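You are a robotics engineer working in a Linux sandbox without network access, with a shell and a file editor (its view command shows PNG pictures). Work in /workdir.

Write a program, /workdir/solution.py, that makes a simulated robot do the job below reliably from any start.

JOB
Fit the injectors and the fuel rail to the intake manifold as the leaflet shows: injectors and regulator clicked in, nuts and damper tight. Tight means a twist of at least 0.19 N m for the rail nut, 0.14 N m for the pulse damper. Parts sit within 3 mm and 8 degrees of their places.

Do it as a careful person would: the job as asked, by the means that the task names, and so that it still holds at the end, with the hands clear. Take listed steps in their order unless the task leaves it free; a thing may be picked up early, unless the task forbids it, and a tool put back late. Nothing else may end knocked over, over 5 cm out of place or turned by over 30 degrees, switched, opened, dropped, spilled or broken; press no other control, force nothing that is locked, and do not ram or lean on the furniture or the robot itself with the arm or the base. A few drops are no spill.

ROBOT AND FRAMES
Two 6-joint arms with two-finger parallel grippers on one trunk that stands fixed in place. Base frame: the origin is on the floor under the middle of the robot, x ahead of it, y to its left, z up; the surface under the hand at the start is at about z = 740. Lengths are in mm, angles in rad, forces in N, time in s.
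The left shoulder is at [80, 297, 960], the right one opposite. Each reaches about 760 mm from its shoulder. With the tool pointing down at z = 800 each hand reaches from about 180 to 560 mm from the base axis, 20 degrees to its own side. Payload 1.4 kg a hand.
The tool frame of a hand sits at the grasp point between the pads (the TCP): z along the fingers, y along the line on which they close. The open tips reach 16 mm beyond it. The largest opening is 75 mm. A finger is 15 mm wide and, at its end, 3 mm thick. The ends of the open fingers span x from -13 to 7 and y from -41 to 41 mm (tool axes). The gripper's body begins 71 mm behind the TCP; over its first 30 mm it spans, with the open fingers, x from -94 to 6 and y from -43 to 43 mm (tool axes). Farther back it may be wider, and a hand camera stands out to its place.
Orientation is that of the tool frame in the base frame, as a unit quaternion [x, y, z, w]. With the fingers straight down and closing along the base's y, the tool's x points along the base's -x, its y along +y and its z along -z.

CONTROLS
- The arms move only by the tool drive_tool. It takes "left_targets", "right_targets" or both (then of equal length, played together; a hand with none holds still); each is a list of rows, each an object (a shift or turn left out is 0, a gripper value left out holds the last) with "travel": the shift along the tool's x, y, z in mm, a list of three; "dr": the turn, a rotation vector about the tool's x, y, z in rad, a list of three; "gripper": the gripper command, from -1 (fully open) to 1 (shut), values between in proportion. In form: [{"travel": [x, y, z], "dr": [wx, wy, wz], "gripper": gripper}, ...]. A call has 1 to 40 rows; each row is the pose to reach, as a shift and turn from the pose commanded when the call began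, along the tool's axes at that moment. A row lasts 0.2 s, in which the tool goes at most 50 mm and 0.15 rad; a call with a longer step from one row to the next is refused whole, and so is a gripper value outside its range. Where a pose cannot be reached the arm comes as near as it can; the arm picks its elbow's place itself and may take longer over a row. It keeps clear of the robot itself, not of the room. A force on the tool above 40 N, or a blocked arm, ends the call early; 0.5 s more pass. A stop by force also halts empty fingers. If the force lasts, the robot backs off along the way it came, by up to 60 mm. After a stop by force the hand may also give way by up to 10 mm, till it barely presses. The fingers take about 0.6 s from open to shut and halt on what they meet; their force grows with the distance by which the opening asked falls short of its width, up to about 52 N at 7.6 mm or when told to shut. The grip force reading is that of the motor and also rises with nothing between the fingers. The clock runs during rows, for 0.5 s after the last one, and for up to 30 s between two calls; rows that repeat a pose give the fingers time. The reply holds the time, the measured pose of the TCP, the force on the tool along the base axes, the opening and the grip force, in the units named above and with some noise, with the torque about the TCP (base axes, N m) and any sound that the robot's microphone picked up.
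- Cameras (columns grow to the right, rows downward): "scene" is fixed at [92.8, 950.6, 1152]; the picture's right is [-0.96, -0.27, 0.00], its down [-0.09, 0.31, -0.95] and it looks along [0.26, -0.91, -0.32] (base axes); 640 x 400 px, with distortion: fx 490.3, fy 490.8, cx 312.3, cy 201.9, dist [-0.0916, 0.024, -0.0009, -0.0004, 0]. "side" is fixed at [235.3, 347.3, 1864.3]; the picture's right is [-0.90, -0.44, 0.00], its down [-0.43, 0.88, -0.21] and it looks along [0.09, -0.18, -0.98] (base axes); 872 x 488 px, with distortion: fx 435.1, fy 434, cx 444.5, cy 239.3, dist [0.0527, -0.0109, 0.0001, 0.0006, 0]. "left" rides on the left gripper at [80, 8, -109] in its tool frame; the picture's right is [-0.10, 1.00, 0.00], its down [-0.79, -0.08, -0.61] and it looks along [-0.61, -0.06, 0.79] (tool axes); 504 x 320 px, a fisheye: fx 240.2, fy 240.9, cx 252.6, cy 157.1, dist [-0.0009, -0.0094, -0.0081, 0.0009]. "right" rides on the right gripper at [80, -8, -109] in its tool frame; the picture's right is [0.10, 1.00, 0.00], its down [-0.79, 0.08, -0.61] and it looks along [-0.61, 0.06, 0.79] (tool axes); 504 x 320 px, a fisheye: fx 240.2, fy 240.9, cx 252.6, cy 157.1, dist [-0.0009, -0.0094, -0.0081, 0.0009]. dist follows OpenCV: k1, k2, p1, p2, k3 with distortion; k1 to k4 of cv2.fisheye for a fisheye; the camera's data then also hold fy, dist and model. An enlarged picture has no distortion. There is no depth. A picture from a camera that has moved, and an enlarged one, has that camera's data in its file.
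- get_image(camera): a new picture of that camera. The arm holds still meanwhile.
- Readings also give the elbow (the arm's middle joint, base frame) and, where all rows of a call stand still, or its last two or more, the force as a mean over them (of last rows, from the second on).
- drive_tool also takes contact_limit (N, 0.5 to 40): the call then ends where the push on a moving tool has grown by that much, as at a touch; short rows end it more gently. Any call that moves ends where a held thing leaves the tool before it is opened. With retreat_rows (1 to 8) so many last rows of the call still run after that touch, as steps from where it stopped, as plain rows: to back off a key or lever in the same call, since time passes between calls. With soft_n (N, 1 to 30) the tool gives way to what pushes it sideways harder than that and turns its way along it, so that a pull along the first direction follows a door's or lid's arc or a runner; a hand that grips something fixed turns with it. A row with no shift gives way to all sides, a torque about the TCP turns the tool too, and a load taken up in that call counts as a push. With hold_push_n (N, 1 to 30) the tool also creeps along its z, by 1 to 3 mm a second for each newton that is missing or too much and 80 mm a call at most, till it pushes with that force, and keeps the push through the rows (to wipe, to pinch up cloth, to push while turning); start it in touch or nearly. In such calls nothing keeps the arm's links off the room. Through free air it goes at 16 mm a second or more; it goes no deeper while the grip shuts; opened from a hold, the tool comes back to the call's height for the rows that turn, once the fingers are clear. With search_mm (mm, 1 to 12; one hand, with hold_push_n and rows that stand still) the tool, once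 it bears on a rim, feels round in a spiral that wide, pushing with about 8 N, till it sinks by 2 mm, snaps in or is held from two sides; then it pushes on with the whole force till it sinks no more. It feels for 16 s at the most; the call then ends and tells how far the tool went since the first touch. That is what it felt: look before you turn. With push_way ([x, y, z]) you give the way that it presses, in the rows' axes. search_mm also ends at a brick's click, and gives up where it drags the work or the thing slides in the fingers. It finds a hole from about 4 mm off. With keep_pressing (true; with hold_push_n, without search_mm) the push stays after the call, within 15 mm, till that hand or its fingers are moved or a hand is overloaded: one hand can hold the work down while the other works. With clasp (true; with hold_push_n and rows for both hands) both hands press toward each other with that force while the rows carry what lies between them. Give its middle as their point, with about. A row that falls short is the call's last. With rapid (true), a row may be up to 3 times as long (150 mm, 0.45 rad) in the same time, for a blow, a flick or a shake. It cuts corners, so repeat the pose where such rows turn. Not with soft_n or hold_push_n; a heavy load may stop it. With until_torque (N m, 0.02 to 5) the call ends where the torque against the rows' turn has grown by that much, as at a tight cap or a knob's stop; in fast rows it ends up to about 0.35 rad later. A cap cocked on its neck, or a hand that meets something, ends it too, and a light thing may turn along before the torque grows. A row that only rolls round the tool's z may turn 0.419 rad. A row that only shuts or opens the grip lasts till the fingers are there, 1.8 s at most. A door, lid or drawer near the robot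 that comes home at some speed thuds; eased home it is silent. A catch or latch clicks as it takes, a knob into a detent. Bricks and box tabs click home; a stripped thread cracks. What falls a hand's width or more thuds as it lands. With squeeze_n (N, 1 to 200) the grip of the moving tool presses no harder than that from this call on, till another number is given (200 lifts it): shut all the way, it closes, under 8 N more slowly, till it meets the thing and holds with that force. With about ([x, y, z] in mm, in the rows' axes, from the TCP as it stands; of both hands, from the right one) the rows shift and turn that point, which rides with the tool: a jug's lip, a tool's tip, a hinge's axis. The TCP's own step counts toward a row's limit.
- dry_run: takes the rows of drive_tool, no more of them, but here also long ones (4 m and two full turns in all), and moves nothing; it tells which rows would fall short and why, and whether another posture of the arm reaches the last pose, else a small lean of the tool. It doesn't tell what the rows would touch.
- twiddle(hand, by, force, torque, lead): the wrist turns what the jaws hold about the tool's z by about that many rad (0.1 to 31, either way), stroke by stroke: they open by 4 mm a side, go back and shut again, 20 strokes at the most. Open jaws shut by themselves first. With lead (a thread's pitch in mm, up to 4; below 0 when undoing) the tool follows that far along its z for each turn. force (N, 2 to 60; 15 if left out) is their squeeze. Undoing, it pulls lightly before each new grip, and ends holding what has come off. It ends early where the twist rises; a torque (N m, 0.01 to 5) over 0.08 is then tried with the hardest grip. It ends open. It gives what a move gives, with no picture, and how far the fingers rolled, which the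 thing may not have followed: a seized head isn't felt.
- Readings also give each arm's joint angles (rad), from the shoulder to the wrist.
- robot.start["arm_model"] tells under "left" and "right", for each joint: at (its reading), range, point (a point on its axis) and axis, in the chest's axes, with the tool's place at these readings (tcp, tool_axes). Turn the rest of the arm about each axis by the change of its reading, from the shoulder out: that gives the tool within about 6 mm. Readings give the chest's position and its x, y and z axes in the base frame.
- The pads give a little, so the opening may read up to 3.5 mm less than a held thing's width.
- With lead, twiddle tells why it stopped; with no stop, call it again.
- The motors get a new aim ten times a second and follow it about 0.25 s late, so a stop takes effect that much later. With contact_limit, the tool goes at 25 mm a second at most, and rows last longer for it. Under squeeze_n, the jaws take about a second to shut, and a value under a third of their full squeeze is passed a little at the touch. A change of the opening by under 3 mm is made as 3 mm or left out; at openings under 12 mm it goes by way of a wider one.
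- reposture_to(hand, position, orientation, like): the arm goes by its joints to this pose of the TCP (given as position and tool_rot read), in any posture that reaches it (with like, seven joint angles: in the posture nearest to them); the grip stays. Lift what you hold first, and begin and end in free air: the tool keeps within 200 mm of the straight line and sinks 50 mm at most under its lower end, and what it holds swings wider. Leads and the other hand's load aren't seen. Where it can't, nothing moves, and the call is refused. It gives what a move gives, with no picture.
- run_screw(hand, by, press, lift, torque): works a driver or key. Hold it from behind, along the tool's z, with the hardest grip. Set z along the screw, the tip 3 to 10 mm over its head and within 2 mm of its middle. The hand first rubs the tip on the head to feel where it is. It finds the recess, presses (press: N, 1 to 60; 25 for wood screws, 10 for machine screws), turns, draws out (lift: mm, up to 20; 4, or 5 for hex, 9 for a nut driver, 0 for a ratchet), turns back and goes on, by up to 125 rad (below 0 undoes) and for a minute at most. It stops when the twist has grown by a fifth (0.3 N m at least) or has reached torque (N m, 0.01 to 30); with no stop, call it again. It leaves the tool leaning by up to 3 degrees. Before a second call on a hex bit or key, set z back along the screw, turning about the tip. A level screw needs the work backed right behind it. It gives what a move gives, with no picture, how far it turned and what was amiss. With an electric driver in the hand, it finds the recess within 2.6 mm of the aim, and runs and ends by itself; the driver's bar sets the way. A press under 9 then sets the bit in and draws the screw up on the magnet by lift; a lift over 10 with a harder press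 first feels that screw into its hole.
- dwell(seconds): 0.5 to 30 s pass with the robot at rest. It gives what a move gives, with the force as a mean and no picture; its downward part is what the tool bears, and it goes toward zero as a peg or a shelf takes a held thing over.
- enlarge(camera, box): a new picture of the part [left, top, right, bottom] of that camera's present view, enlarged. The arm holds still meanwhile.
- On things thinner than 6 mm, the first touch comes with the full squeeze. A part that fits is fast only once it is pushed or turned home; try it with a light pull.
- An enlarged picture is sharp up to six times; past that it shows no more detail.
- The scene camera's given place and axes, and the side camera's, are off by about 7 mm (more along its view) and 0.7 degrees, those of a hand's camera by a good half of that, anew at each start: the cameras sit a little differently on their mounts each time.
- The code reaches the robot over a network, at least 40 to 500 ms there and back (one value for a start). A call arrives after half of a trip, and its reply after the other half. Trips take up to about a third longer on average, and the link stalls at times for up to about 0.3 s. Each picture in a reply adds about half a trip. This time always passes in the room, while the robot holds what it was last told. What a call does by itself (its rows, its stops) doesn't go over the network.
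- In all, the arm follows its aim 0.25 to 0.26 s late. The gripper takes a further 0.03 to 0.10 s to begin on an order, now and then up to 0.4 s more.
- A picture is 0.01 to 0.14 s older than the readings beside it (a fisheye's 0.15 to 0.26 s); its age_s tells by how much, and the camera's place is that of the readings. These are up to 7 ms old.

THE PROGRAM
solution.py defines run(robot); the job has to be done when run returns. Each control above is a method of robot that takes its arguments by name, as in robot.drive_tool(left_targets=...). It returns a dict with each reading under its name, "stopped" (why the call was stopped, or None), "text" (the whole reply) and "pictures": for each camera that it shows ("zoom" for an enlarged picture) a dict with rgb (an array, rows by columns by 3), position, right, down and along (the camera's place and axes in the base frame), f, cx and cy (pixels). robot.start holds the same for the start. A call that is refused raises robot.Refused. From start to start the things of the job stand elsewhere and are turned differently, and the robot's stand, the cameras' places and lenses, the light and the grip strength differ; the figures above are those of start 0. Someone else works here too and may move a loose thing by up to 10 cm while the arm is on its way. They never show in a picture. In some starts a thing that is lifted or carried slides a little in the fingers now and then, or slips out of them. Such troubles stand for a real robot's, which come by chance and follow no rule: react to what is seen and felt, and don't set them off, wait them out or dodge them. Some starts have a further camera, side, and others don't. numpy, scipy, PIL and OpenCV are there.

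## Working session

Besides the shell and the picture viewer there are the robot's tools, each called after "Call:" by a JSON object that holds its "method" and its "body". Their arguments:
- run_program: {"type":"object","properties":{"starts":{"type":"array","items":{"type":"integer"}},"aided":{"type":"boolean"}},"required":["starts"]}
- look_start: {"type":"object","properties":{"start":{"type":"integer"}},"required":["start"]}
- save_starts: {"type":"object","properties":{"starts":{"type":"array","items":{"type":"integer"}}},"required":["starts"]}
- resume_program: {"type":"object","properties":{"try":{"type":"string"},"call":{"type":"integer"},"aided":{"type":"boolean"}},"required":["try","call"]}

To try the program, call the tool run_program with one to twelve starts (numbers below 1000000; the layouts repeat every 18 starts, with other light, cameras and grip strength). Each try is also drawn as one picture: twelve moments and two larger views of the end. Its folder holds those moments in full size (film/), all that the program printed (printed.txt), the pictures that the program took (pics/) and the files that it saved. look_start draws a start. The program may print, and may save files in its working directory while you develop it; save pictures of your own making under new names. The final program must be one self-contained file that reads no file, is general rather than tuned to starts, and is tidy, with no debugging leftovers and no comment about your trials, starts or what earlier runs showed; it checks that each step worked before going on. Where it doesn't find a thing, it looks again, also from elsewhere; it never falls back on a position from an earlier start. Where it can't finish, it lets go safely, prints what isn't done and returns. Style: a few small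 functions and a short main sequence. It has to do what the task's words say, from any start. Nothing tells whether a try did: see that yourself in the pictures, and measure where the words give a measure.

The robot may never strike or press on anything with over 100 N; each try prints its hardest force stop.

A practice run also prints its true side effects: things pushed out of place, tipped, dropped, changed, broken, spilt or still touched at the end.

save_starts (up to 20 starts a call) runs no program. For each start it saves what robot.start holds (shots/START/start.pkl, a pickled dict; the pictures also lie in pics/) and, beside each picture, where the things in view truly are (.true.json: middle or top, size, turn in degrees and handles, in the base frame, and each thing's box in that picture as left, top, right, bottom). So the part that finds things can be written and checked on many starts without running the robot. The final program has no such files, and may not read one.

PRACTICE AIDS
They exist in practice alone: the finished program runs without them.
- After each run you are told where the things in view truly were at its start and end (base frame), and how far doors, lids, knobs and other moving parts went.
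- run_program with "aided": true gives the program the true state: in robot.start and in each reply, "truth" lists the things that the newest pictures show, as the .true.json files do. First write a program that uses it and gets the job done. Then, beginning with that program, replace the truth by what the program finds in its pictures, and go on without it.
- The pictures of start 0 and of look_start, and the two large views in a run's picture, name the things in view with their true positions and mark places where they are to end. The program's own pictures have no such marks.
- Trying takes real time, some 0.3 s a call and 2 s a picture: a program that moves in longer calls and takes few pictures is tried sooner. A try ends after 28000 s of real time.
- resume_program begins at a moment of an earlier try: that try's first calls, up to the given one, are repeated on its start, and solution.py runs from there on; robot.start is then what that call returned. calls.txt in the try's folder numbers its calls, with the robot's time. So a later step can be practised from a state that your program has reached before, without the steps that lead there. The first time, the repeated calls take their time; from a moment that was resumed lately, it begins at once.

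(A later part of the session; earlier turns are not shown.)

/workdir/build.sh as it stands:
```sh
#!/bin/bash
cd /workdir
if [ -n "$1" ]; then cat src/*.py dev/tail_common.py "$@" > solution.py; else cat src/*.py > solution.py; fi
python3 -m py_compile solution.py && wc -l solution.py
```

```bash
cd /workdir && cat src/i_plan.py src/j_handle.py
```

```text
# ---------------------------------------------------------------- choosing grips

BACK, SLACK, LIFT = 40.0, 14.0, 30.0
PASSING, SHIFTING, NEVER = 4.0, 100.0, np.inf
WAYS = spun(16)[:, :3, 0]


@functools.lru_cache(maxsize=None)
def hand_shape(width):
    """The hand with its fingers anywhere between gripping a width and standing open round it."""
    return Shape(*fingers(width), *fingers(width + SLACK / 2)[:4], *fingers(width + SLACK), *HAND_BODY)


@functools.lru_cache(maxsize=None)
def grasps(kind, shallow=False):
    """The tool's poses, in a thing's frame, in which the fingers can grip it, and the widths that they grip.

    Shallow grasps come in finer steps, and their fingertips reach only just past the thing's spine.
    """
    tilts = np.arange(-20, 21, 2 - shallow) * 0.15 if kind.sides > 1 or shallow else np.arange(-1, 10) * 0.15
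    sides, tools, widths = spun(48 if shallow and kind.sides > 4 else kind.sides), [], []
    for (height, width), side, tilt in itertools.product(kind.stations, sides, tilts):
        out = shallow * np.sign(tilt) * (5.5 * abs(np.sin(tilt)) + 6 * abs(np.cos(tilt)) - 3.5)
        tool = kind.spine @ side @ pose([-out, 0, height], DOWN @ turn(-Y * tilt)) @ pose(-PINCH)
        if hand_shape(width).distance(apply(inverse(tool), kind.skin), 1).min() > -0.4:
            tools.append(tool)
            widths.append(width)
    return np.array(tools), np.array(widths, float)


def strain(arm, *stages):
    """What it costs the arm to take the tool through some poses, or through many alternatives."""
    ease = np.min([arm.leeway(arm.angles(tools)) for tools in stages], 0)
    return np.where(ease > 0.05, 0.12 / np.maximum(ease, 0.05), NEVER) + arm.shyness(stages[0])


def effort(arm, thing, tools, widths, lift):
    """What it costs to grip or let go of a resting thing, for each of many poses of the tool."""
    stages = [tools, tools @ pose(-Z * BACK), shifted(tools, Z * lift)]
    cost, widths = strain(arm, *stages), np.broadcast_to(widths, tools.shape[:-2])
    solids, room = obstacles(arm, thing, False), np.full(cost.shape, 25.0)
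    for width in np.unique(widths):
        for stage, gap in zip([tools] + stages, np.round([width, width + SLACK, width + SLACK, width])):
            live = (cost < NEVER) & (widths == width) & (room > -1)
            if live.any():
                room[live] = np.minimum(room[live], room_for(arm, arm.angles(stage[live]), gap, solids))
    lean = np.arccos(np.clip(-tools[..., 2, 2], -1, 1))
    return np.where(room > -1, cost + 5 / (np.maximum(room, -1) + 2) + lean ** 2, NEVER)


def picking(arm, thing, tools, widths):
    """The effort of taking up a thing; more where another one might get between the fingers with it, or hides it."""
    cost = effort(arm, thing, tools, widths, LIFT)
    others = [(other.shape, other.at) for other in arm.things if other is not thing and other.kind not in BASES]
    sight = np.vstack([np.linspace(PINCH + Z * back, arm.mount[:3, 3], 25) for back in (14, BACK)])
    for points, wanted in ((hand_points(0)[0], 10), (sight, 6)):
        room = clearance(apply(tools[cost < NEVER], points), 0.0, others, floor=-np.inf)
        cost[cost < NEVER] += 2 * np.clip(wanted - room, 0, 8)
    return cost


@functools.lru_cache(maxsize=None)
def meeting_poses():
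    """Poses in the air between the arms, in which a thing's middle may change hands."""
    chance = np.random.default_rng(0)
    return pose(chance.uniform([300, -70, 930], [480, 70, 1080], (1200, 3)), Rotation.random(1200, chance).as_matrix())


def meeting_strain(arm, tools):
    """The strain of an arm that meets the other one; it keeps high, to its own side and off the stand."""
    rear = apply(tools, [[-43, 0, -195], [90, 0, -120], [-126, 0, -205 - BACK]])
    fine = (rear[..., :2, 2].min(-1) > TABLE + 200) & (rear[..., 0, 1] * arm.sign > 40)
    fine[fine] = STAND.distance(rear[fine, 2], 40) >= 40
    cost = np.full(fine.shape, NEVER)
    cost[fine] = strain(arm, tools[fine], tools[fine] @ pose(-Z * BACK))
    return cost


def handovers(arm, kind, grasp, width):
    """For each grasp of the other arm, the cost of taking over a thing that is held so, and the thing's pose."""
    tools, widths = grasps(kind)
    places = meeting_poses() @ pose(-kind.shape.middle)
    giving = meeting_strain(arm, places @ grasp)
    best = np.argsort(giving)[:150]
    costs = giving[best, None] + meeting_strain(arm.other, places[best, None] @ tools)
    cost = costs.min(0) + PASSING
    for taken in np.unique(widths):
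        live = (cost < NEVER) & (widths == taken)
        for gap in (taken, taken + SLACK):
            hand, needs = hand_points(gap)
            if live.any():
                room = clearance(apply(tools[live], hand), needs, [(hand_shape(width), grasp)], floor=-np.inf)
                cost[live] += np.where(room > 2, 4 / np.maximum(room, 2), NEVER)
            live &= cost < NEVER
    return cost, places[best[costs.argmin(0)]]


def free_spots(bench, thing):
    """Places before the manifold, or on it, where a small thing can stand for the other arm to take."""
    points = apply(bench.manifold.at, grid(range(-150, 1, 15), range(-176, 177, 22), [400]))
    ring = (thing.shape.high[0] + 3) * spun(8)[:, :3, 0]
    levels = ground(bench.things, points[:, None] + ring).reshape(len(points), -1)
    points[:, 2] = levels.max(1)
    others = [(other.shape, other.at) for other in bench.things if other is not thing]
    room = clearance(points[:, None] + grid([0], [0], [30, 60]), 0.0, others, 30)
    cost = np.abs(points[:, 1]) / 50 + points[:, 0] / 100 - room / 4
    return pose([points[i] for i in np.argsort(cost) if np.ptp(levels[i]) < 1 and room[i] > 20][:6])


class Plan:
    """The cheapest ways to bring a thing to one of some seats: at once, or by way of the other hand.

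    A thing that is to be screwed on needs a grip that can turn it by a sweep.
    """

    def __init__(self, bench, thing, seats, lift, sweep=0.0):
        self.bench, self.thing, self.kind, self.lift, self.sweep = bench, thing, thing.kind, lift, sweep
        self.seats = (seats[:, None] @ (spun(24) if len(self.kind.twins) == 6 else self.kind.twins)).reshape(-1, 4, 4)
        self.tools, self.widths = grasps(self.kind)
        self.finish = {arm: self.finishing(arm, self.tools, self.widths).min(0) for arm in bench.arms}
        self.value = dict(self.finish)
        for direct, arm in itertools.product((True, False) if self.kind.sides > 1 else (), bench.arms):
            wanted = (self.value[arm] < NEVER) & ((self.finish[arm] < NEVER) == direct)
            order = [i for i in np.argsort(self.value[arm]) if wanted[i]]
            for i in order[:2] + order[2::len(order) // 4 + 1]:
                further = self.value[arm][i] + handovers(arm, self.kind, self.tools[i], self.widths[i])[0]
                self.value[arm.other] = np.minimum(self.value[arm.other], further)

    def finishing(self, arm, tools, widths):
        """For each seat and grasp, the cost of fitting the thing. A soft wrist pushes best from straight over it."""
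        costs = [effort(arm, self.thing, (self.seats @ upright(0 * Z, -a))[:, None] @ tools, widths, self.lift)
                 for a in np.unique([0, self.sweep])]
        wrists = apply(self.seats[:, None] @ tools, [-TCP - 35 * Z])[..., 0, :] - self.seats[:, None, :3, 3]
        return np.max(costs, 0) + (np.arccos(unit(wrists)[..., 2]) / 0.36) ** 3

    def stands(self):
        """Poses in which the thing can be set down, and the cost of going on from there."""
        stands = (free_spots(self.bench, self.thing)[:, None] @ self.kind.twins)
        tools = stands[:, :, None] @ self.tools
        return stands, np.min([effort(arm, self.thing, tools, self.widths, LIFT) + self.finish[arm]
                               for arm in self.bench.arms], (0, 2, 3))

    def passing(self, arm, grasp, width):
        """The cheapest way to a new grip: its cost, the thing's pose, and the other arm's grasp if it takes over."""
        if self.kind.sides > 1:
            cost, places = handovers(arm, self.kind, grasp, width)
            i = (cost + self.value[arm.other]).argmin()
            return cost[i] + self.value[arm.other][i], places[i], i
        stands, onward = self.stands
        cost = effort(arm, self.thing, stands @ grasp, width, LIFT) + onward[:, None] + PASSING
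        return cost.min(), stands.reshape(-1, 4, 4)[cost.argmin()], None

    def pick(self, thing, shallow=False):
        """The cheapest way to take up a thing, if only to shift it: its cost, the arm, the grasp and its width."""
        (tools, widths), options, best = grasps(self.kind, shallow), [], (NEVER, None, None, None)
        for arm in self.bench.arms:
            cost = picking(arm, thing, thing.at @ self.kind.twins[:, None] @ tools, widths) + 10 * shallow
            options += [(cost[twin, i], SHIFTING if shallow else min(self.finish[arm][i], SHIFTING), arm, twin, i)
                        for i, twin in enumerate(cost.argmin(0)) if cost[twin, i] < NEVER]
        least = PASSING + min(value.min() for value in self.value.values())
        options.sort(key=lambda option: option[0] + min(option[1], least))
        for count, (cost, onward, arm, twin, i) in enumerate(options):
            if least < min(onward, best[0] - cost) and count < (12 if best[0] < SHIFTING else 40):
                onward = min(onward, self.passing(arm, tools[i], widths[i])[0])
            if cost + onward < best[0]:
                best = cost + onward, arm, self.kind.twins[twin] @ tools[i], widths[i]
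        return best if options or shallow else self.pick(thing, True)


def contacts(thing):
    """The ways to shift a thing, each with points behind it from which to push, and how far it is from there."""
    points, gaps = apply(thing.at, thing.kind.skin), np.arange(0, 100, 2.0)
    for way, share in itertools.product(WAYS, (0.3, 0.6)):
        start = thing.middle + way * (((points - thing.middle) @ way).min() - 11)
        start[2] = points[:, 2].min() + share * np.ptp(points[:, 2])
        yield way, start, gaps[np.argmax(thing.shape.distance(apply(inverse(thing.at), start + np.outer(gaps, way))) < 4)]


def raking_poses(arm, thing):
    """Poses over a thing, or leaning out beyond it, in which the arm can hold another one of its kind."""
    (tools, widths), leans = grasps(thing.kind), np.array([[0], [0.25], [0.45], [0.7]])
    out = unit((thing.middle - arm.shoulder[:3, 3]) * [1, 1, 0])
    poses = pose(thing.middle + 30 * Z + 60 * leans[..., None] * out, turns(np.cross(out, Z), leans)) @ spun(8)
    return poses[effort(arm, thing, poses[:, :, None] @ tools, widths, 20).min(-1) < NEVER]


def poking_poses(arm, point):
    """Poses in which the end of the shut fingers, or the foot of what they hold, reaches down to a point."""
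    yaw, tilt, roll = grid(np.arange(-0.9, 1, 0.18), np.arange(0, 1.3, 0.1), np.arange(-2, 2.1, 0.2)).T
    rots = turns(Z, yaw + np.arctan2(*(point - arm.shoulder[:3, 3])[1::-1])) @ DOWN @ turns(-Y, tilt) @ turns(Z, roll)
    corners = apply(pose(rot=rots), [arm.load.hold[:3, 3]] if arm.load else grid([-5, 7], [-2.9, 2.9], [15.5]))
    lower = corners[..., 2] < corners[..., 2].min(1, keepdims=True) + 3
    return pose(point - (corners * lower[..., None]).sum(1) / lower.sum(1, keepdims=True), rots)


def tightness(arm, tools, cost, but):
    """What it costs to have the shut hand in those of many poses whose cost so far is finite."""
    room, gap = np.full(len(tools), -np.inf), arm.gap * bool(arm.load)
    if (live := cost < NEVER).any():
        room[live] = room_for(arm, arm.angles(tools[live]), gap, obstacles(arm, but, False), arm.load)
    return np.maximum(cost, np.where(room > -1, 30 / (np.maximum(room, -1) + 2), NEVER) + strain(arm, tools))


def outlook(arm, thing, shift):
    """The cost of gripping a thing after a shift; high where that only frees it or brings it nearer, None if blocked."""
    (tools, widths), skin, solids = grasps(thing.kind), apply(thing.at, thing.kind.skin), obstacles(arm, thing, False)
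    before, after = clearance(np.array([skin, skin + shift]), 0.0, solids, 0, -np.inf)
    if after < before - 0.7 or not lies_within(arm.things, skin + shift - 12 * X, WORKPLACE).all():
        return None
    before, after = clearance(thing.middle + 25 * Z + np.array([[0 * Z], [shift]]), 0.0, solids, 60, -np.inf)
    gain = shift @ unit(arm.shoulder[:3, 3] - thing.middle) + after - before
    gripping = effort(arm, thing, shifted(thing.at, shift) @ thing.kind.twins[:, None] @ tools, widths, LIFT).min()
    return min(gripping, 80 - gain / 3 if gain > 15 else NEVER)


def best_shove(arm, thing):
    """The cheapest shove to where a thing can be gripped: its cost, the tool's pose at the start, and its shift.

    What pushes must not lean forward over the thing, or it rides up on it.
    """
    best, stick = (NEVER, None, None), arm.load.hold[:3, 2] if arm.load else -Z
    for way, start, gap in contacts(thing):
        hands, outlooks = poking_poses(arm, start), [NEVER] * 2
        cost = tightness(arm, shifted(hands, Z * LIFT), tightness(arm, hands, strain(arm, hands), None), None)
        lean = np.abs(hands[:, :3, 0] @ way) + 30 * np.maximum(hands[:, :3, :3] @ stick @ way, 0) ** 3
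        order = np.argsort(cost + lean)[:100]
        hands, cost, lean = hands[order], cost[order], lean[order]
        for length in range(12, 170, 12):
            cost = tightness(arm, shifted(hands, way * length), cost, thing)
            if cost.min() >= best[0] or (after := outlook(arm, thing, way * max(length - gap, 0))) is None:
                break
            outlooks.append(after)
            total = cost + lean + length / 100 + np.minimum(outlooks[-3:], after + 20).mean()
            if length > gap + 10 and total.min() < best[0]:
                best = total.min(), hands[total.argmin()], way * length
    return best


# ---------------------------------------------------------------- taking and carrying

def pictures_of(arm, thing):
    arm.rest()
    if thing.kind is RAIL:
        return [arm.picture(), arm.picture(thing.middle, 150)]
    return [arm.picture(thing.middle, 2 * thing.shape.reach + 35)]


def look(arm, thing, doubt):
    """Measures a thing that the hand is about to grip, and which is in doubt by so many mm, unless it is hidden."""
    views, before, middle = pictures_of(arm, thing), thing.at, thing.middle
    slack = 0.05 if thing.arm or thing.kind in LEANING else 0.012
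    quality, at = refine(views, thing, [doubt] * 3 + [slack, slack, 0.06], [2 * doubt, doubt, 1.2])
    for size, shift in itertools.product((1.5, 4), grid([-1, 1], [-1, 1], [0])):
        if quality < SEEN + 0.05 or size < 2 and quality < SEEN + 0.1:
            thing.put(shifted(before, shift * size * doubt))
            quality, at = max((quality, at), refine(views, thing, [doubt] * 3 + [0.08] * 3, [3 * doubt, doubt, 1.2]),
                              key=lambda found: found[0])
    seen = quality > SEEN - 0.1 + 0.007 * np.clip(norm(apply(at, thing.shape.middle) - middle) - 5, 0, 20)
    thing.put(at if seen else before)
    if not seen and unseen(arm, apply(before, thing.kind.paint), views[0].at[:3, 3], thing).mean() < 0.4:
        raise Lost(thing)


def grip(arm, thing, grasp, width):
    """Shuts the fingers on a thing, looking at it on the way in."""
    arm.jaws(width + SLACK)
    move(arm, thing.at @ grasp @ pose(-Z * BACK))
    for doubt, back in ((4, 14), (1.5, 0)):
        look(arm, thing, doubt)
        if room_for(arm, arm.angles(thing.at @ grasp)[None], arm.gap, obstacles(arm, thing, False)) < -7:
            raise Trouble(f"there is no room to grip the {thing.kind.name} so")
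        arm.slide(thing.at @ grasp @ pose(-Z * back), 0.5, 0.8)
    arm.jaws(0, thing.kind.squeeze)
    if arm.gap > width + 3:
        arm.jaws(width + SLACK)
        arm.slide(arm.at @ pose(-Z * 3))
        arm.jaws(0, thing.kind.squeeze)
    if not -5 < arm.gap - width < 3:
        raise Trouble(f"the {thing.kind.name} does not change hands") if thing.arm else Lost(thing, "is not in the grip")


def take(arm, thing, grasp, width):
    thing.arm, thing.hold, arm.load, arm.width = arm, inverse(grasp), thing, width


def ease_off(arm):
    arm.push(1)
    arm.drive([arm.angles(shifted(arm.at, Z * 1.5))] * 2)


def let_go(arm, width, rest=None):
    """Opens the fingers and draws the hand back. What it held stays where it is, or comes to a known rest."""
    if arm.load and arm.load.arm is arm:
        arm.load.rest, arm.load.arm = arm.load.at if rest is None else rest, None
    arm.load = None
    arm.jaws(width + SLACK)
    ways = np.array([arm.at @ pose(-Z * BACK), shifted(arm.at, Z * BACK)])
    back, up = room_for(arm, arm.angles(ways), arm.gap, obstacles(arm))
    arm.slide(ways[int(back < min(up - 3, -3))], 0.6)


def check_hold(arm):
    """Measures how the thing sits in the fingers. From this one side, its distance is hard to tell."""
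    thing, views = arm.load, pictures_of(arm, arm.load)
    (axes, spread), before = play_of(thing), thing.hold
    found = [refine(views, thing, np.multiply(spread, [0.3, 0.3, 0.3, 1, 1, 1]), [5, 2.5, 1], thing.at @ axes)]
    if found[0][0] < SEEN and arm.gap > 3:
        for slip in np.random.default_rng(0).normal(0, spread, (14, 6)) * [2, 0, 2, 0, 4, 1]:
            thing.hold = before @ nudged(axes, slip) @ inverse(axes)
            quality, at = refine(views, thing, spread, [8, 4, 2, 1], thing.at @ axes)
            found.append((quality - 0.05, at))
    quality, at = max(found, key=lambda pair: pair[0])
    thing.hold = inverse(arm.at) @ at
    if arm.gap < 3 or quality < 0.25:
        thing.hold = before
        raise Lost(thing)
    return quality


def lift(arm):
    arm.slide(shifted(arm.at, Z * (LIFT + arm.load.sunk)), 0.4)
    arm.load.sunk = 0.0


def draw_out(arm):
    """Moves the load a little aside if something overhangs it."""
    asides = shifted(arm.at, np.r_[[0 * Z], 8 * WAYS] + 2 * Z)
    paths = arm.angles(shifted(asides[:, None], np.outer([3, 8, 14, 20], Z))).reshape(-1, 6)
    room = room_for(arm, paths, arm.gap, obstacles(arm), arm.load).reshape(len(asides), -1).min(1)
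    if room[0] < min(0, room.max() - 2) and not arm.load.sunk:
        arm.slide(asides[room.argmax()], 0.4)


def pick_up(arm, thing, grasp, width):
    park(arm.other)
    grip(arm, thing, grasp, width)
    take(arm, thing, grasp, width)
    draw_out(arm)
    lift(arm)
    check_hold(arm)


def hand_over(arm, place, grasp, width):
    thing = arm.load
    park(arm.other)
    move(arm, place @ inverse(thing.hold))
    check_hold(arm)
    grip(arm.other, thing, grasp, width)
    take(arm.other, thing, grasp, width)
    let_go(arm, arm.width)
    park(arm)
    check_hold(arm.other)


def feet(kind, at):
    """The lowest points on a thing's upright axes."""
    points = PORTS if kind is RAIL else np.zeros((1, 3))
    return apply(at, points + Z * kind.shape.high[2] * (at[2, 2] < 0))


def marks_on(thing, at):
    """The points of a thing that are to be looked at closely, and how wide."""
    return apply(at, STUDS + Z * 20 if thing.kind is RAIL else [thing.shape.middle]), min(2 * thing.shape.reach + 50, 190)


def watch(arm, point, thing, tried):
    """Takes the other hand's camera to a side of a thing that has not been tried. Returns the arms that see the thing."""
    if not go_and_see(arm.other, point, 260, 0.55, [(arm.at @ arm.mount)[:3, 3], *tried[-2:]], thing):
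        return [arm]
    tried.append((arm.other.at @ arm.other.mount)[:3, 3])
    return [arm, arm.other]


def check_seal(thing, views):
    """Makes sure that the seal under an injector is still in its port."""
    for seal in thing.arm.things if thing.kind is INJECTOR and len(views) > 1 else ():
        if seal.kind is SEAL and seal.fitted and norm(seal.middle - thing.at[:3, 3]) < 35:
            quality = refine(views, seal, [1, 1, 1, 0.1, 0.1, 0.01], [3, 1.5, 1], play=0.5)[0]
            if quality < 0.4 and tint(views, seal, seal.at) < 0.55:
                seal.fitted = False
                raise Lost(seal, "has left its port")


def sight_load(eyes, marks, size, tried):
    """Measures the first arm's load and the manifold together. Returns the arms that have seen them."""
    arm, thing = eyes[0], eyes[0].load
    for _ in range(3):
        views = [view for one in eyes for view in pictures(one, marks, size)]
        if measure(views, thing) < 0.38:
            check_hold(arm)
            eyes = watch(arm, marks.mean(0), thing, tried)
        elif thing.kind.sides > 4 and abs(twist := twist_of(views, thing)) > 0.05:
            thing.hold = thing.hold @ upright(0 * Z, twist)
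        else:
            check_seal(thing, [view for view in views if view.model != "fisheye"])
            return eyes
    raise Lost(thing)


def line_up(arm, seat, entry, within, host, aside=0 * Z, tried=None):
    """Brings the held thing to just over where it enters its seat on a host. Returns the seat as it has been measured."""
    thing, kind, spot, tried = arm.load, arm.load.kind, apply(inverse(host.at), seat[:3, 3]), [] if tried is None else tried
    (marks, size), height = marks_on(thing, shifted(seat, Z * entry)), 18 if kind is RAIL else 10
    park(arm.other)
    move(arm, shifted(seat, Z * (entry + height + 16)) @ inverse(thing.hold))
    arm.slide(shifted(seat, Z * (entry + height)) @ inverse(thing.hold), 0.5)
    eyes = watch(arm, np.mean([*feet(kind, seat) + Z * entry, *marks], 0), thing, tried)
    for count in range(12):
        expected = feet(kind, thing.at)
        eyes = sight_load(eyes, marks, size, tried)
        seat = pose(apply(host.at, spot), seat[:3, :3])
        off = feet(kind, thing.at) - feet(kind, seat) - aside
        true = norm(difference(seat, thing.at)[3:]) < 0.05 + 0.005 * count and np.ptp(off[:, 2]) < 3
        if height < 8 and norm(off[:, :2], axis=1).max() < within + 0.1 * count and true:
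            park(arm.other)
            return seat
        height = np.clip(1.5 + norm(feet(kind, thing.at) - expected, axis=1).max(), 2.5, height)
        target = shifted(seat, Z * (entry + height) + aside) @ inverse(thing.hold)
        if arm.leeway(arm.angles(target)) < 0.025:
            raise Trouble(f"the {kind.name} cannot reach its place as it is held")
        arm.slide(target, 0.5, 0.5)
    raise Trouble(f"the {kind.name} does not come to rest over its place")


def set_down(arm, place):
    line_up(arm, place, 0, 2, arm.things[0])
    arm.push(4, 2)
    ease_off(arm)
    let_go(arm, arm.width)


def shove(arm, thing):
    """Shifts a thing that cannot be gripped where it lies, with the shut fingers or with what they hold."""
    cost, tool, shift = best_shove(arm, thing)
    if cost == NEVER or thing.at[2, 2] > 0.9 and ground(arm.things, thing.middle) > TABLE + 10:
        raise Lost(thing, "is out of reach")
    planned = thing.middle
    park(arm.other)
    arm.jaws(0)
    move(arm, shifted(tool, Z * LIFT))
    with contextlib.suppress(Lost):
        look(arm, thing, 4)
    arm.slide(shifted(tool, thing.middle - planned), 0.5, 1)
    arm.slide(shifted(arm.at, shift), 0.15)
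    arm.mishaps.append(tool)
    thing.rest = shifted(thing.rest, 0.7 * shift)
    arm.slide(shifted(arm.at, Z * (LIFT + 20)), 0.5)
    raise Lost(thing, "has been shifted")


def take_easiest(bench, plan, things):
    """Picks up one of the things, first those that lie by the seats. One injector serves to rake in another."""
    ways = {thing: plan.pick(thing) for thing in things}
    easy = [thing for thing in things if ways[thing][0] < NEVER]
    for hard in [thing for thing in things if thing not in easy][:1]:
        arm = bench.nearest_arms(hard.middle)[0]
        if not easy:
            shove(arm, hard)
        if hard.kind is INJECTOR and len(rakes := raking_poses(arm, hard)):
            arm, _ = fetch(bench, easy, rakes, 0)
            return shove(arm, hard) if plan.pick(hard)[0] == NEVER else arm
    thing = min(easy, key=lambda one: ways[one][0] + 3 * min(norm(plan.seats[:, :3, 3] - one.middle, axis=1).min(), 100))
    pick_up(ways[thing][1], thing, *ways[thing][2:])
    return thing.arm


def fetch(bench, things, seats, entry, sweep=0.0):
    """Gets one of the things into a hand that can fit it to one of the seats. Returns that arm and that seat."""
    plan = Plan(bench, things[0], seats, entry + 20, sweep)
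    for _ in range(7):
        arm = next((thing.arm for thing in things if thing.arm), None) or take_easiest(bench, plan, things)
        plan.thing, things, grasp = arm.load, [arm.load], inverse(arm.load.hold)
        costs = plan.finishing(arm, grasp[None], arm.width)[:, 0]
        onward, place, taking = plan.passing(arm, grasp, arm.width) if costs.min() > PASSING else (NEVER, None, None)
        if costs.min() < onward:
            return arm, plan.seats[costs.argmin()]
        if onward == NEVER:
            break
        if taking is None:
            set_down(arm, place)
        else:
            hand_over(arm, place, plan.tools[taking], plan.widths[taking])
    raise Lost(things[0], "cannot be brought to its place as it lies")
```

```bash
cd /workdir && ./build.sh && python3 /tmp/unused.py; cp solution.py keep/v2.py; grep -n -E 'open\(|pickle|truth|log\(' solution.py | head
```

```text
2445 solution.py
outline unused arg eye
outline unused arg eye
437:        self.smooth = cv2.GaussianBlur(np.log(self.rgb.astype(np.float32) + 12), (0, 0), 0.8)
926:    cost = np.abs(fall - slope) + 2 * np.log(away / distance) + 0.2 * np.abs(q[:, 4:]).sum(1) + 0.1 * norm(q - arm.q, axis=1)
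```

Call:
{"method": "run_program", "body": {"starts": [231,232,233,234,235,236,237,238,239,240]}}

```text
start 231: the program ran to its end; ended at 2625 s after 1690 calls; force stops 0; side effects: none; picture: runs/069_start231/film.png
truly, at the start (base frame, mm): injector seal middle [475.0, 329.0, 772.0], turned -92.0 degrees; injector seal middle [498.0, 296.0, 772.0], turned -92.0 degrees; injector seal middle [473.0, 265.0, 772.0], turned -92.0 degrees; injector seal middle [496.0, 232.0, 772.0], turned -92.0 degrees; rail spacer middle [382.0, -319.0, 783.0], turned -89.0 degrees; rail spacer middle [382.0, -369.0, 783.0], turned -89.0 degrees; fuel rail middle [316.0, -72.0, 777.0], turned 93.0 degrees; fuel injector middle [447.0, 416.0, 749.0], turned 113.0 degrees; fuel injector middle [478.0, 161.0, 749.0], turned -106.0 degrees; fuel injector middle [417.0, 12.0, 750.0], turned -158.0 degrees; fuel injector middle [357.0, 289.0, 749.0], turned -135.0 degrees; rail nut middle [442.0, -318.0, 771.0], turned -89.0 degrees; rail nut middle [442.0, -368.0, 771.0], turned -89.0 degrees; pressure regulator middle [401.0, -477.0, 758.0], turned 35.0 degrees; pulse damper middle [413.0, -412.0, 781.0], turned -89.0 degrees; rail rest middle [334.0, -85.0, 754.0], turned -99.0 degrees
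truly, at the end (base frame, mm): injector seal middle [475.0, -182.0, 789.0], turned -105.0 degrees; injector seal middle [475.0, -94.0, 789.0], turned -135.0 degrees; injector seal middle [475.0, 82.0, 789.0], turned -94.0 degrees; injector seal middle [475.0, -6.0, 789.0], turned -141.0 degrees; rail spacer middle [501.0, -138.0, 855.0], turned -29.0 degrees; rail spacer middle [502.0, 38.0, 855.0], turned 0.0 degrees; fuel rail middle [489.0, -50.0, 867.0], turned -90.0 degrees; fuel injector middle [466.0, -6.0, 816.0], turned -89.0 degrees; fuel injector middle [466.0, -94.0, 816.0], turned -90.0 degrees; fuel injector middle [466.0, -182.0, 816.0], turned -90.0 degrees; fuel injector middle [466.0, 82.0, 816.0], turned -90.0 degrees; rail nut middle [501.0, -138.0, 883.0], turned -61.0 degrees; rail nut middle [501.0, 38.0, 883.0], turned -114.0 degrees; pressure regulator middle [475.0, -217.0, 902.0], turned -88.0 degrees; pulse damper middle [476.0, 110.0, 896.0], turned -46.0 degrees; fittings board middle [457.0, -363.0, 753.0], turned -89.0 degrees
Trouble: the right arm was stopped on its way.
Trouble: the nut has been shifted.
Trouble: the nut has been shifted.
All parts are fitted.

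start 232: the program ran to its end; ended at 2951 s after 1865 calls; force stops 0; side effects: none; picture: runs/069_start232/film.png
truly, at the start (base frame, mm): injector seal middle [391.0, 428.0, 772.0], turned -87.0 degrees; injector seal middle [417.0, 397.0, 772.0], turned -87.0 degrees; injector seal middle [395.0, 364.0, 772.0], turned -87.0 degrees; injector seal middle [420.0, 334.0, 772.0], turned -87.0 degrees; rail spacer middle [403.0, -139.0, 783.0], turned -99.0 degrees; rail spacer middle [395.0, -188.0, 783.0], turned -99.0 degrees; fuel rail middle [393.0, 100.0, 777.0], turned -86.0 degrees; fuel injector middle [455.0, 252.0, 749.0], turned 161.0 degrees; fuel injector middle [697.0, 215.0, 750.0], turned 21.0 degrees; fuel injector middle [664.0, 382.0, 749.0], turned -83.0 degrees; fuel injector middle [648.0, 471.0, 749.0], turned 96.0 degrees; rail nut middle [462.0, -147.0, 771.0], turned -99.0 degrees; rail nut middle [455.0, -197.0, 771.0], turned -99.0 degrees; pressure regulator middle [534.0, -334.0, 758.0], turned -85.0 degrees; pulse damper middle [419.0, -235.0, 781.0], turned -99.0 degrees; yellow nut driver middle [533.0, -246.0, 808.0], turned -99.0 degrees
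truly, at the end (base frame, mm): injector seal middle [525.0, 144.0, 789.0], turned -145.0 degrees; injector seal middle [525.0, -32.0, 789.0], turned -85.0 degrees; injector seal middle [525.0, 232.0, 789.0], turned 69.0 degrees; injector seal middle [525.0, 56.0, 789.0], turned 79.0 degrees; rail spacer middle [551.0, 187.0, 855.0], turned -66.0 degrees; rail spacer middle [552.0, 12.0, 855.0], turned -48.0 degrees; fuel rail middle [539.0, 100.0, 867.0], turned -90.0 degrees; fuel injector middle [516.0, 144.0, 816.0], turned -93.0 degrees; fuel injector middle [516.0, -32.0, 816.0], turned -89.0 degrees; fuel injector middle [516.0, 232.0, 816.0], turned -90.0 degrees; fuel injector middle [516.0, 56.0, 816.0], turned -89.0 degrees; rail nut middle [551.0, 188.0, 883.0], turned -37.0 degrees; rail nut middle [551.0, 12.0, 883.0], turned -48.0 degrees; pressure regulator middle [524.0, -67.0, 902.0], turned -89.0 degrees; pulse damper middle [525.0, 260.0, 896.0], turned -8.0 degrees; yellow nut driver middle [533.0, -246.0, 808.0], turned -99.0 degrees
Trouble: the injector has been shifted.
Trouble: the injector has been shifted.
All parts are fitted.

start 233: the program ran to its end; ended at 3295 s after 2130 calls; force stops 1, the hardest at 40 N; side effects: none; picture: runs/069_start233/film.png
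truly, at the start (base frame, mm): injector seal middle [390.0, 248.0, 772.0], turned -90.0 degrees; injector seal middle [414.0, 216.0, 772.0], turned -90.0 degrees; injector seal middle [390.0, 184.0, 772.0], turned -90.0 degrees; injector seal middle [414.0, 152.0, 772.0], turned -90.0 degrees; rail spacer middle [414.0, -374.0, 783.0], turned -118.0 degrees; rail spacer middle [390.0, -418.0, 783.0], turned -118.0 degrees; fuel rail middle [345.0, -111.0, 777.0], turned -89.0 degrees; fuel injector middle [530.0, 339.0, 749.0], turned 81.0 degrees; fuel injector middle [547.0, 102.0, 752.0], turned 77.0 degrees; fuel injector middle [321.0, 191.0, 749.0], turned -43.0 degrees; fuel injector middle [414.0, -38.0, 750.0], turned -168.0 degrees; rail nut middle [466.0, -402.0, 771.0], turned -118.0 degrees; rail nut middle [443.0, -446.0, 771.0], turned -118.0 degrees; pressure regulator middle [559.0, -384.0, 758.0], turned -143.0 degrees; pulse damper middle [396.0, -470.0, 781.0], turned -118.0 degrees; number three inlet cap middle [433.0, 460.0, 762.0], turned -90.0 degrees
truly, at the end (base frame, mm): injector seal middle [475.0, 32.0, 789.0], turned 47.0 degrees; injector seal middle [475.0, -56.0, 789.0], turned -139.0 degrees; injector seal middle [475.0, -231.0, 789.0], turned 179.0 degrees; injector seal middle [475.0, -144.0, 789.0], turned -86.0 degrees; rail spacer middle [502.0, -188.0, 855.0], turned -150.0 degrees; rail spacer middle [501.0, -12.0, 855.0], turned -27.0 degrees; fuel rail middle [490.0, -100.0, 867.0], turned -90.0 degrees; fuel injector middle [466.0, -56.0, 816.0], turned -90.0 degrees; fuel injector middle [466.0, 32.0, 816.0], turned -89.0 degrees; fuel injector middle [466.0, -144.0, 816.0], turned -90.0 degrees; fuel injector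 middle [466.0, -232.0, 816.0], turned -89.0 degrees; rail nut middle [501.0, -188.0, 883.0], turned -124.0 degrees; rail nut middle [501.0, -12.0, 883.0], turned -53.0 degrees; pressure regulator middle [475.0, -267.0, 902.0], turned -89.0 degrees; pulse damper middle [476.0, 60.0, 896.0], turned -55.0 degrees; number three inlet cap middle [433.0, 460.0, 762.0], turned -90.0 degrees
Trouble: the seal is not where it was.
Trouble: the right arm was stopped on its way.
Trouble: the regulator cannot reach its place as it is held.
All parts are fitted.

start 234: the program ran to its end; ended at 2884 s after 1639 calls; force stops 0; side effects: none; picture: runs/069_start234/film.png
truly, at the start (base frame, mm): injector seal middle [427.0, 391.0, 772.0], turned -90.0 degrees; injector seal middle [452.0, 359.0, 772.0], turned -90.0 degrees; injector seal middle [428.0, 327.0, 772.0], turned -90.0 degrees; injector seal middle [452.0, 295.0, 772.0], turned -90.0 degrees; rail spacer middle [319.0, -248.0, 783.0], turned -103.0 degrees; rail spacer middle [308.0, -297.0, 783.0], turned -103.0 degrees; fuel rail middle [314.0, 38.0, 777.0], turned -90.0 degrees; fuel injector middle [364.0, 306.0, 749.0], turned -13.0 degrees; fuel injector middle [533.0, 253.0, 749.0], turned -42.0 degrees; fuel injector middle [297.0, 401.0, 749.0], turned -86.0 degrees; fuel injector middle [378.0, 73.0, 753.0], turned -173.0 degrees; rail nut middle [377.0, -261.0, 771.0], turned -103.0 degrees; rail nut middle [366.0, -310.0, 771.0], turned -103.0 degrees; pressure regulator middle [573.0, -301.0, 758.0], turned 25.0 degrees; pulse damper middle [328.0, -346.0, 781.0], turned -103.0 degrees; yellow nut driver middle [441.0, -365.0, 808.0], turned -103.0 degrees
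truly, at the end (base frame, mm): injector seal middle [425.0, 132.0, 789.0], turned -116.0 degrees; injector seal middle [425.0, -44.0, 789.0], turned -121.0 degrees; injector seal middle [425.0, 44.0, 789.0], turned -127.0 degrees; injector seal middle [425.0, -132.0, 789.0], turned -108.0 degrees; rail spacer middle [451.0, -88.0, 855.0], turned -13.0 degrees; rail spacer middle [452.0, 88.0, 855.0], turned 15.0 degrees; fuel rail middle [440.0, -1.0, 867.0], turned -90.0 degrees; fuel injector middle [416.0, -132.0, 816.0], turned -89.0 degrees; fuel injector middle [416.0, 132.0, 816.0], turned -89.0 degrees; fuel injector middle [416.0, -44.0, 816.0], turned -91.0 degrees; fuel injector middle [416.0, 44.0, 816.0], turned -92.0 degrees; rail nut middle [451.0, -88.0, 883.0], turned 12.0 degrees; rail nut middle [451.0, 88.0, 883.0], turned 24.0 degrees; pressure regulator middle [424.0, -168.0, 902.0], turned -90.0 degrees; pulse damper middle [426.0, 159.0, 896.0], turned 64.0 degrees; yellow nut driver middle [441.0, -365.0, 808.0], turned -103.0 degrees
Trouble: the seal is not where it was.
All parts are fitted.

start 235: the program ran to its end; ended at 3381 s after 1993 calls; force stops 0; side effects: none; picture: runs/069_start235/film.png
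truly, at the start (base frame, mm): injector seal middle [406.0, 260.0, 772.0], turned -82.0 degrees; injector seal middle [434.0, 231.0, 772.0], turned -82.0 degrees; injector seal middle [415.0, 196.0, 772.0], turned -82.0 degrees; injector seal middle [443.0, 168.0, 772.0], turned -82.0 degrees; rail spacer middle [495.0, -345.0, 783.0], turned -95.0 degrees; rail spacer middle [491.0, -395.0, 783.0], turned -95.0 degrees; fuel rail middle [400.0, -143.0, 777.0], turned -93.0 degrees; fuel injector middle [647.0, 308.0, 749.0], turned -150.0 degrees; fuel injector middle [648.0, 103.0, 753.0], turned 64.0 degrees; fuel injector middle [541.0, 126.0, 749.0], turned -96.0 degrees; fuel injector middle [619.0, 198.0, 749.0], turned 154.0 degrees; rail nut middle [555.0, -350.0, 771.0], turned -95.0 degrees; rail nut middle [551.0, -399.0, 771.0], turned -95.0 degrees; pressure regulator middle [544.0, -523.0, 758.0], turned 27.0 degrees; pulse damper middle [517.0, -440.0, 781.0], turned -95.0 degrees; rail rest middle [385.0, -142.0, 754.0], turned -93.0 degrees
truly, at the end (base frame, mm): injector seal middle [525.0, -144.0, 789.0], turned -167.0 degrees; injector seal middle [525.0, -56.0, 789.0], turned -111.0 degrees; injector seal middle [525.0, 32.0, 789.0], turned -67.0 degrees; injector seal middle [526.0, -232.0, 789.0], turned -127.0 degrees; rail spacer middle [552.0, -187.0, 855.0], turned -70.0 degrees; rail spacer middle [552.0, -12.0, 855.0], turned -36.0 degrees; fuel rail middle [540.0, -100.0, 867.0], turned -90.0 degrees; fuel injector middle [516.0, -144.0, 816.0], turned -90.0 degrees; fuel injector middle [516.0, 32.0, 816.0], turned -90.0 degrees; fuel injector middle [516.0, -232.0, 816.0], turned -92.0 degrees; fuel injector middle [516.0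, -56.0, 816.0], turned -90.0 degrees; rail nut middle [551.0, -188.0, 883.0], turned -67.0 degrees; rail nut middle [551.0, -12.0, 883.0], turned -52.0 degrees; pressure regulator middle [525.0, -267.0, 902.0], turned -90.0 degrees; pulse damper middle [526.0, 60.0, 896.0], turned -25.0 degrees; number three inlet cap middle [483.0, 460.0, 762.0], turned -90.0 degrees
Trouble: the regulator cannot be brought to its place as it lies.
All parts are fitted.

start 236: the program ran to its end; ended at 3345 s after 2373 calls; force stops 0; side effects: none; picture: runs/069_start236/film.png
truly, at the start (base frame, mm): injector seal middle [490.0, 398.0, 772.0], turned -90.0 degrees; injector seal middle [514.0, 366.0, 772.0], turned -90.0 degrees; injector seal middle [490.0, 334.0, 772.0], turned -90.0 degrees; injector seal middle [514.0, 302.0, 772.0], turned -90.0 degrees; rail spacer middle [492.0, -224.0, 783.0], turned -90.0 degrees; rail spacer middle [492.0, -274.0, 783.0], turned -90.0 degrees; fuel rail middle [451.0, 80.0, 777.0], turned -95.0 degrees; fuel injector middle [666.0, 481.0, 749.0], turned 76.0 degrees; fuel injector middle [802.0, 445.0, 749.0], turned -67.0 degrees; fuel injector middle [528.0, 233.0, 760.0], turned 72.0 degrees; fuel injector middle [427.0, 424.0, 749.0], turned -8.0 degrees; rail nut middle [552.0, -224.0, 771.0], turned -90.0 degrees; rail nut middle [552.0, -274.0, 771.0], turned -90.0 degrees; pressure regulator middle [413.0, -177.0, 758.0], turned -179.0 degrees; pulse damper middle [522.0, -317.0, 781.0], turned -90.0 degrees; fittings board middle [567.0, -269.0, 753.0], turned -90.0 degrees
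truly, at the end (base frame, mm): injector seal middle [575.0, -82.0, 789.0], turned -108.0 degrees; injector seal middle [575.0, 6.0, 789.0], turned -148.0 degrees; injector seal middle [575.0, 182.0, 789.0], turned 108.0 degrees; injector seal middle [575.0, 94.0, 789.0], turned -59.0 degrees; rail spacer middle [602.0, -38.0, 855.0], turned -60.0 degrees; rail spacer middle [601.0, 138.0, 855.0], turned 0.0 degrees; fuel rail middle [589.0, 49.0, 867.0], turned -90.0 degrees; fuel injector middle [566.0, 94.0, 816.0], turned -89.0 degrees; fuel injector middle [566.0, -82.0, 816.0], turned -92.0 degrees; fuel injector middle [566.0, 6.0, 816.0], turned -89.0 degrees; fuel injector middle [566.0, 182.0, 816.0], turned -87.0 degrees; rail nut middle [601.0, -38.0, 883.0], turned -56.0 degrees; rail nut middle [601.0, 138.0, 883.0], turned -156.0 degrees; pressure regulator middle [574.0, -118.0, 902.0], turned -89.0 degrees; pulse damper middle [576.0, 209.0, 896.0], turned -150.0 degrees; fittings board middle [567.0, -269.0, 753.0], turned -90.0 degrees
Trouble: the injector has been shifted.
Trouble: the injector has been shifted.
Trouble: the injector has been shifted.
All parts are fitted.

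start 237: the program ran to its end; ended at 2829 s after 1700 calls; force stops 0; side effects: none; picture: runs/069_start237/film.png
truly, at the start (base frame, mm): injector seal middle [292.0, 249.0, 772.0], turned -90.0 degrees; injector seal middle [315.0, 217.0, 772.0], turned -90.0 degrees; injector seal middle [291.0, 185.0, 772.0], turned -90.0 degrees; injector seal middle [315.0, 153.0, 772.0], turned -90.0 degrees; rail spacer middle [393.0, -436.0, 783.0], turned -67.0 degrees; rail spacer middle [413.0, -482.0, 783.0], turned -67.0 degrees; fuel rail middle [316.0, -66.0, 777.0], turned -92.0 degrees; fuel injector middle [606.0, 303.0, 749.0], turned -21.0 degrees; fuel injector middle [443.0, 336.0, 749.0], turned -158.0 degrees; fuel injector middle [538.0, 180.0, 749.0], turned 180.0 degrees; fuel injector middle [437.0, 109.0, 753.0], turned 69.0 degrees; rail nut middle [448.0, -413.0, 771.0], turned -67.0 degrees; rail nut middle [468.0, -459.0, 771.0], turned -67.0 degrees; pressure regulator middle [283.0, -327.0, 758.0], turned 70.0 degrees; pulse damper middle [457.0, -510.0, 781.0], turned -67.0 degrees; injector rack middle [376.0, 201.0, 753.0], turned -90.0 degrees
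truly, at the end (base frame, mm): injector seal middle [425.0, -56.0, 789.0], turned 129.0 degrees; injector seal middle [425.0, -144.0, 789.0], turned 15.0 degrees; injector seal middle [425.0, 32.0, 789.0], turned -74.0 degrees; injector seal middle [425.0, -232.0, 789.0], turned 26.0 degrees; rail spacer middle [451.0, -187.0, 855.0], turned -19.0 degrees; rail spacer middle [452.0, -11.0, 855.0], turned -9.0 degrees; fuel rail middle [440.0, -100.0, 867.0], turned -90.0 degrees; fuel injector middle [416.0, 32.0, 816.0], turned -91.0 degrees; fuel injector middle [416.0, -144.0, 816.0], turned -89.0 degrees; fuel injector middle [416.0, -56.0, 816.0], turned -89.0 degrees; fuel injector middle [416.0, -232.0, 816.0], turned -89.0 degrees; rail nut middle [451.0, -188.0, 883.0], turned -51.0 degrees; rail nut middle [451.0, -12.0, 883.0], turned -167.0 degrees; pressure regulator middle [424.0, -267.0, 902.0], turned -91.0 degrees; pulse damper middle [426.0, 60.0, 896.0], turned 5.0 degrees; number three inlet cap middle [383.0, 460.0, 762.0], turned -90.0 degrees
All parts are fitted.

start 238: the program ran to its end; ended at 8183 s after 4780 calls; force stops 0; side effects: none; picture: runs/069_start238/film.png
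truly, at the start (base frame, mm): injector seal middle [390.0, 298.0, 772.0], turned -90.0 degrees; injector seal middle [414.0, 266.0, 772.0], turned -90.0 degrees; injector seal middle [390.0, 234.0, 772.0], turned -90.0 degrees; injector seal middle [414.0, 202.0, 772.0], turned -90.0 degrees; rail spacer middle [373.0, -301.0, 783.0], turned -90.0 degrees; rail spacer middle [373.0, -351.0, 783.0], turned -90.0 degrees; fuel rail middle [381.0, -31.0, 777.0], turned -92.0 degrees; fuel injector middle [519.0, 142.0, 755.0], turned -32.0 degrees; fuel injector middle [429.0, 426.0, 749.0], turned 141.0 degrees; fuel injector middle [316.0, 235.0, 749.0], turned -1.0 degrees; fuel injector middle [542.0, 391.0, 749.0], turned 132.0 degrees; rail nut middle [433.0, -301.0, 771.0], turned -90.0 degrees; rail nut middle [433.0, -351.0, 771.0], turned -90.0 degrees; pressure regulator middle [483.0, -472.0, 758.0], turned -4.0 degrees; pulse damper middle [402.0, -394.0, 781.0], turned -90.0 degrees; fittings board middle [448.0, -346.0, 753.0], turned -90.0 degrees
truly, at the end (base frame, mm): injector seal middle [475.0, -182.0, 789.0], turned -59.0 degrees; injector seal middle [475.0, -94.0, 789.0], turned -57.0 degrees; injector seal middle [475.0, 82.0, 789.0], turned 79.0 degrees; injector seal middle [475.0, -6.0, 789.0], turned -140.0 degrees; rail spacer middle [500.0, -138.0, 855.0], turned -53.0 degrees; rail spacer middle [502.0, 38.0, 855.0], turned -7.0 degrees; fuel rail middle [489.0, -50.0, 867.0], turned -90.0 degrees; fuel injector middle [466.0, -182.0, 816.0], turned -89.0 degrees; fuel injector middle [466.0, -6.0, 816.0], turned -90.0 degrees; fuel injector middle [466.0, -94.0, 816.0], turned -90.0 degrees; fuel injector middle [466.0, 82.0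, 816.0], turned -90.0 degrees; rail nut middle [501.0, 38.0, 883.0], turned 8.0 degrees; rail nut middle [501.0, -138.0, 883.0], turned -67.0 degrees; pressure regulator middle [474.0, -217.0, 902.0], turned -91.0 degrees; pulse damper middle [411.0, -150.0, 755.0], turned -19.0 degrees; yellow nut driver middle [517.0, -388.0, 808.0], turned -88.0 degrees
Trouble: the nut is not where it was.
Trouble: the regulator cannot reach its place as it is held.
Trouble: the damper is not where it was.
Trouble: the left arm was stopped on its way.
Trouble: no further damper is to be found.
Trouble: no further damper is to be found.
Trouble: no further damper is to be found.
Trouble: no further damper is to be found.
Trouble: the damper is not where it was.
Trouble: no further damper is to be found.
Trouble: the damper is not where it was.
Trouble: no further damper is to be found.
Stopped: no further damper is to be found.
Not done: damper.

start 239: the program ran to its end; ended at 2531 s after 1727 calls; force stops 0; side effects: none; picture: runs/069_start239/film.png
truly, at the start (base frame, mm): injector seal middle [340.0, 348.0, 772.0], turned -90.0 degrees; injector seal middle [364.0, 316.0, 772.0], turned -90.0 degrees; injector seal middle [340.0, 284.0, 772.0], turned -90.0 degrees; injector seal middle [364.0, 252.0, 772.0], turned -90.0 degrees; rail spacer middle [342.0, -255.0, 783.0], turned -90.0 degrees; rail spacer middle [342.0, -305.0, 783.0], turned -90.0 degrees; fuel rail middle [358.0, 6.0, 768.0], turned 85.0 degrees; fuel injector middle [578.0, 412.0, 749.0], turned -104.0 degrees; fuel injector middle [328.0, 391.0, 749.0], turned -98.0 degrees; fuel injector middle [491.0, 177.0, 755.0], turned 76.0 degrees; fuel injector middle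 [595.0, 276.0, 749.0], turned -11.0 degrees; rail nut middle [402.0, -255.0, 771.0], turned -90.0 degrees; rail nut middle [402.0, -305.0, 771.0], turned -90.0 degrees; pressure regulator middle [431.0, -411.0, 758.0], turned -174.0 degrees; pulse damper middle [371.0, -348.0, 781.0], turned -90.0 degrees; yellow nut driver middle [486.0, -342.0, 808.0], turned -90.0 degrees
truly, at the end (base frame, mm): injector seal middle [425.0, -132.0, 789.0], turned -171.0 degrees; injector seal middle [425.0, -44.0, 789.0], turned 46.0 degrees; injector seal middle [425.0, 132.0, 789.0], turned -64.0 degrees; injector seal middle [425.0, 44.0, 789.0], turned -132.0 degrees; rail spacer middle [451.0, -88.0, 855.0], turned -4.0 degrees; rail spacer middle [452.0, 88.0, 855.0], turned 17.0 degrees; fuel rail middle [440.0, -1.0, 867.0], turned -90.0 degrees; fuel injector middle [416.0, 44.0, 816.0], turned -91.0 degrees; fuel injector middle [416.0, -44.0, 816.0], turned -90.0 degrees; fuel injector middle [416.0, -132.0, 816.0], turned -92.0 degrees; fuel injector middle [416.0, 132.0, 816.0], turned -90.0 degrees; rail nut middle [451.0, -88.0, 883.0], turned -51.0 degrees; rail nut middle [451.0, 88.0, 883.0], turned 22.0 degrees; pressure regulator middle [425.0, -168.0, 902.0], turned -89.0 degrees; pulse damper middle [426.0, 159.0, 896.0], turned -44.0 degrees; yellow nut driver middle [486.0, -342.0, 808.0], turned -90.0 degrees
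All parts are fitted.

start 240: the program ran to its end; ended at 2861 s after 1787 calls; force stops 0; side effects: none; picture: runs/069_start240/film.png
truly, at the start (base frame, mm): injector seal middle [390.0, 298.0, 772.0], turned -90.0 degrees; injector seal middle [414.0, 266.0, 772.0], turned -90.0 degrees; injector seal middle [390.0, 234.0, 772.0], turned -90.0 degrees; injector seal middle [414.0, 202.0, 772.0], turned -90.0 degrees; rail spacer middle [500.0, -376.0, 783.0], turned -67.0 degrees; rail spacer middle [520.0, -422.0, 783.0], turned -67.0 degrees; fuel rail middle [330.0, -15.0, 777.0], turned -89.0 degrees; fuel injector middle [470.0, 150.0, 753.0], turned 95.0 degrees; fuel injector middle [358.0, 397.0, 749.0], turned 44.0 degrees; fuel injector middle [605.0, 300.0, 749.0], turned -130.0 degrees; fuel injector middle [468.0, 374.0, 749.0], turned -117.0 degrees; rail nut middle [555.0, -353.0, 771.0], turned -67.0 degrees; rail nut middle [575.0, -399.0, 771.0], turned -67.0 degrees; pressure regulator middle [301.0, -367.0, 758.0], turned 151.0 degrees; pulse damper middle [564.0, -450.0, 781.0], turned -67.0 degrees; number three inlet cap middle [433.0, 510.0, 762.0], turned -90.0 degrees
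truly, at the end (base frame, mm): injector seal middle [475.0, -182.0, 789.0], turned -67.0 degrees; injector seal middle [475.0, -5.0, 789.0], turned -152.0 degrees; injector seal middle [475.0, 82.0, 789.0], turned 76.0 degrees; injector seal middle [475.0, -94.0, 789.0], turned -76.0 degrees; rail spacer middle [501.0, -139.0, 855.0], turned -20.0 degrees; rail spacer middle [502.0, 38.0, 855.0], turned -19.0 degrees; fuel rail middle [490.0, -50.0, 867.0], turned -90.0 degrees; fuel injector middle [466.0, -182.0, 816.0], turned -89.0 degrees; fuel injector middle [466.0, -6.0, 816.0], turned -90.0 degrees; fuel injector middle [466.0, 83.0, 816.0], turned -92.0 degrees; fuel injector middle [466.0, -94.0, 816.0], turned -89.0 degrees; rail nut middle [501.0, -138.0, 883.0], turned -66.0 degrees; rail nut middle [501.0, 38.0, 883.0], turned -53.0 degrees; pressure regulator middle [475.0, -217.0, 902.0], turned -89.0 degrees; pulse damper middle [476.0, 110.0, 896.0], turned 22.0 degrees; number three inlet cap middle [433.0, 510.0, 762.0], turned -90.0 degrees
All parts are fitted.
```

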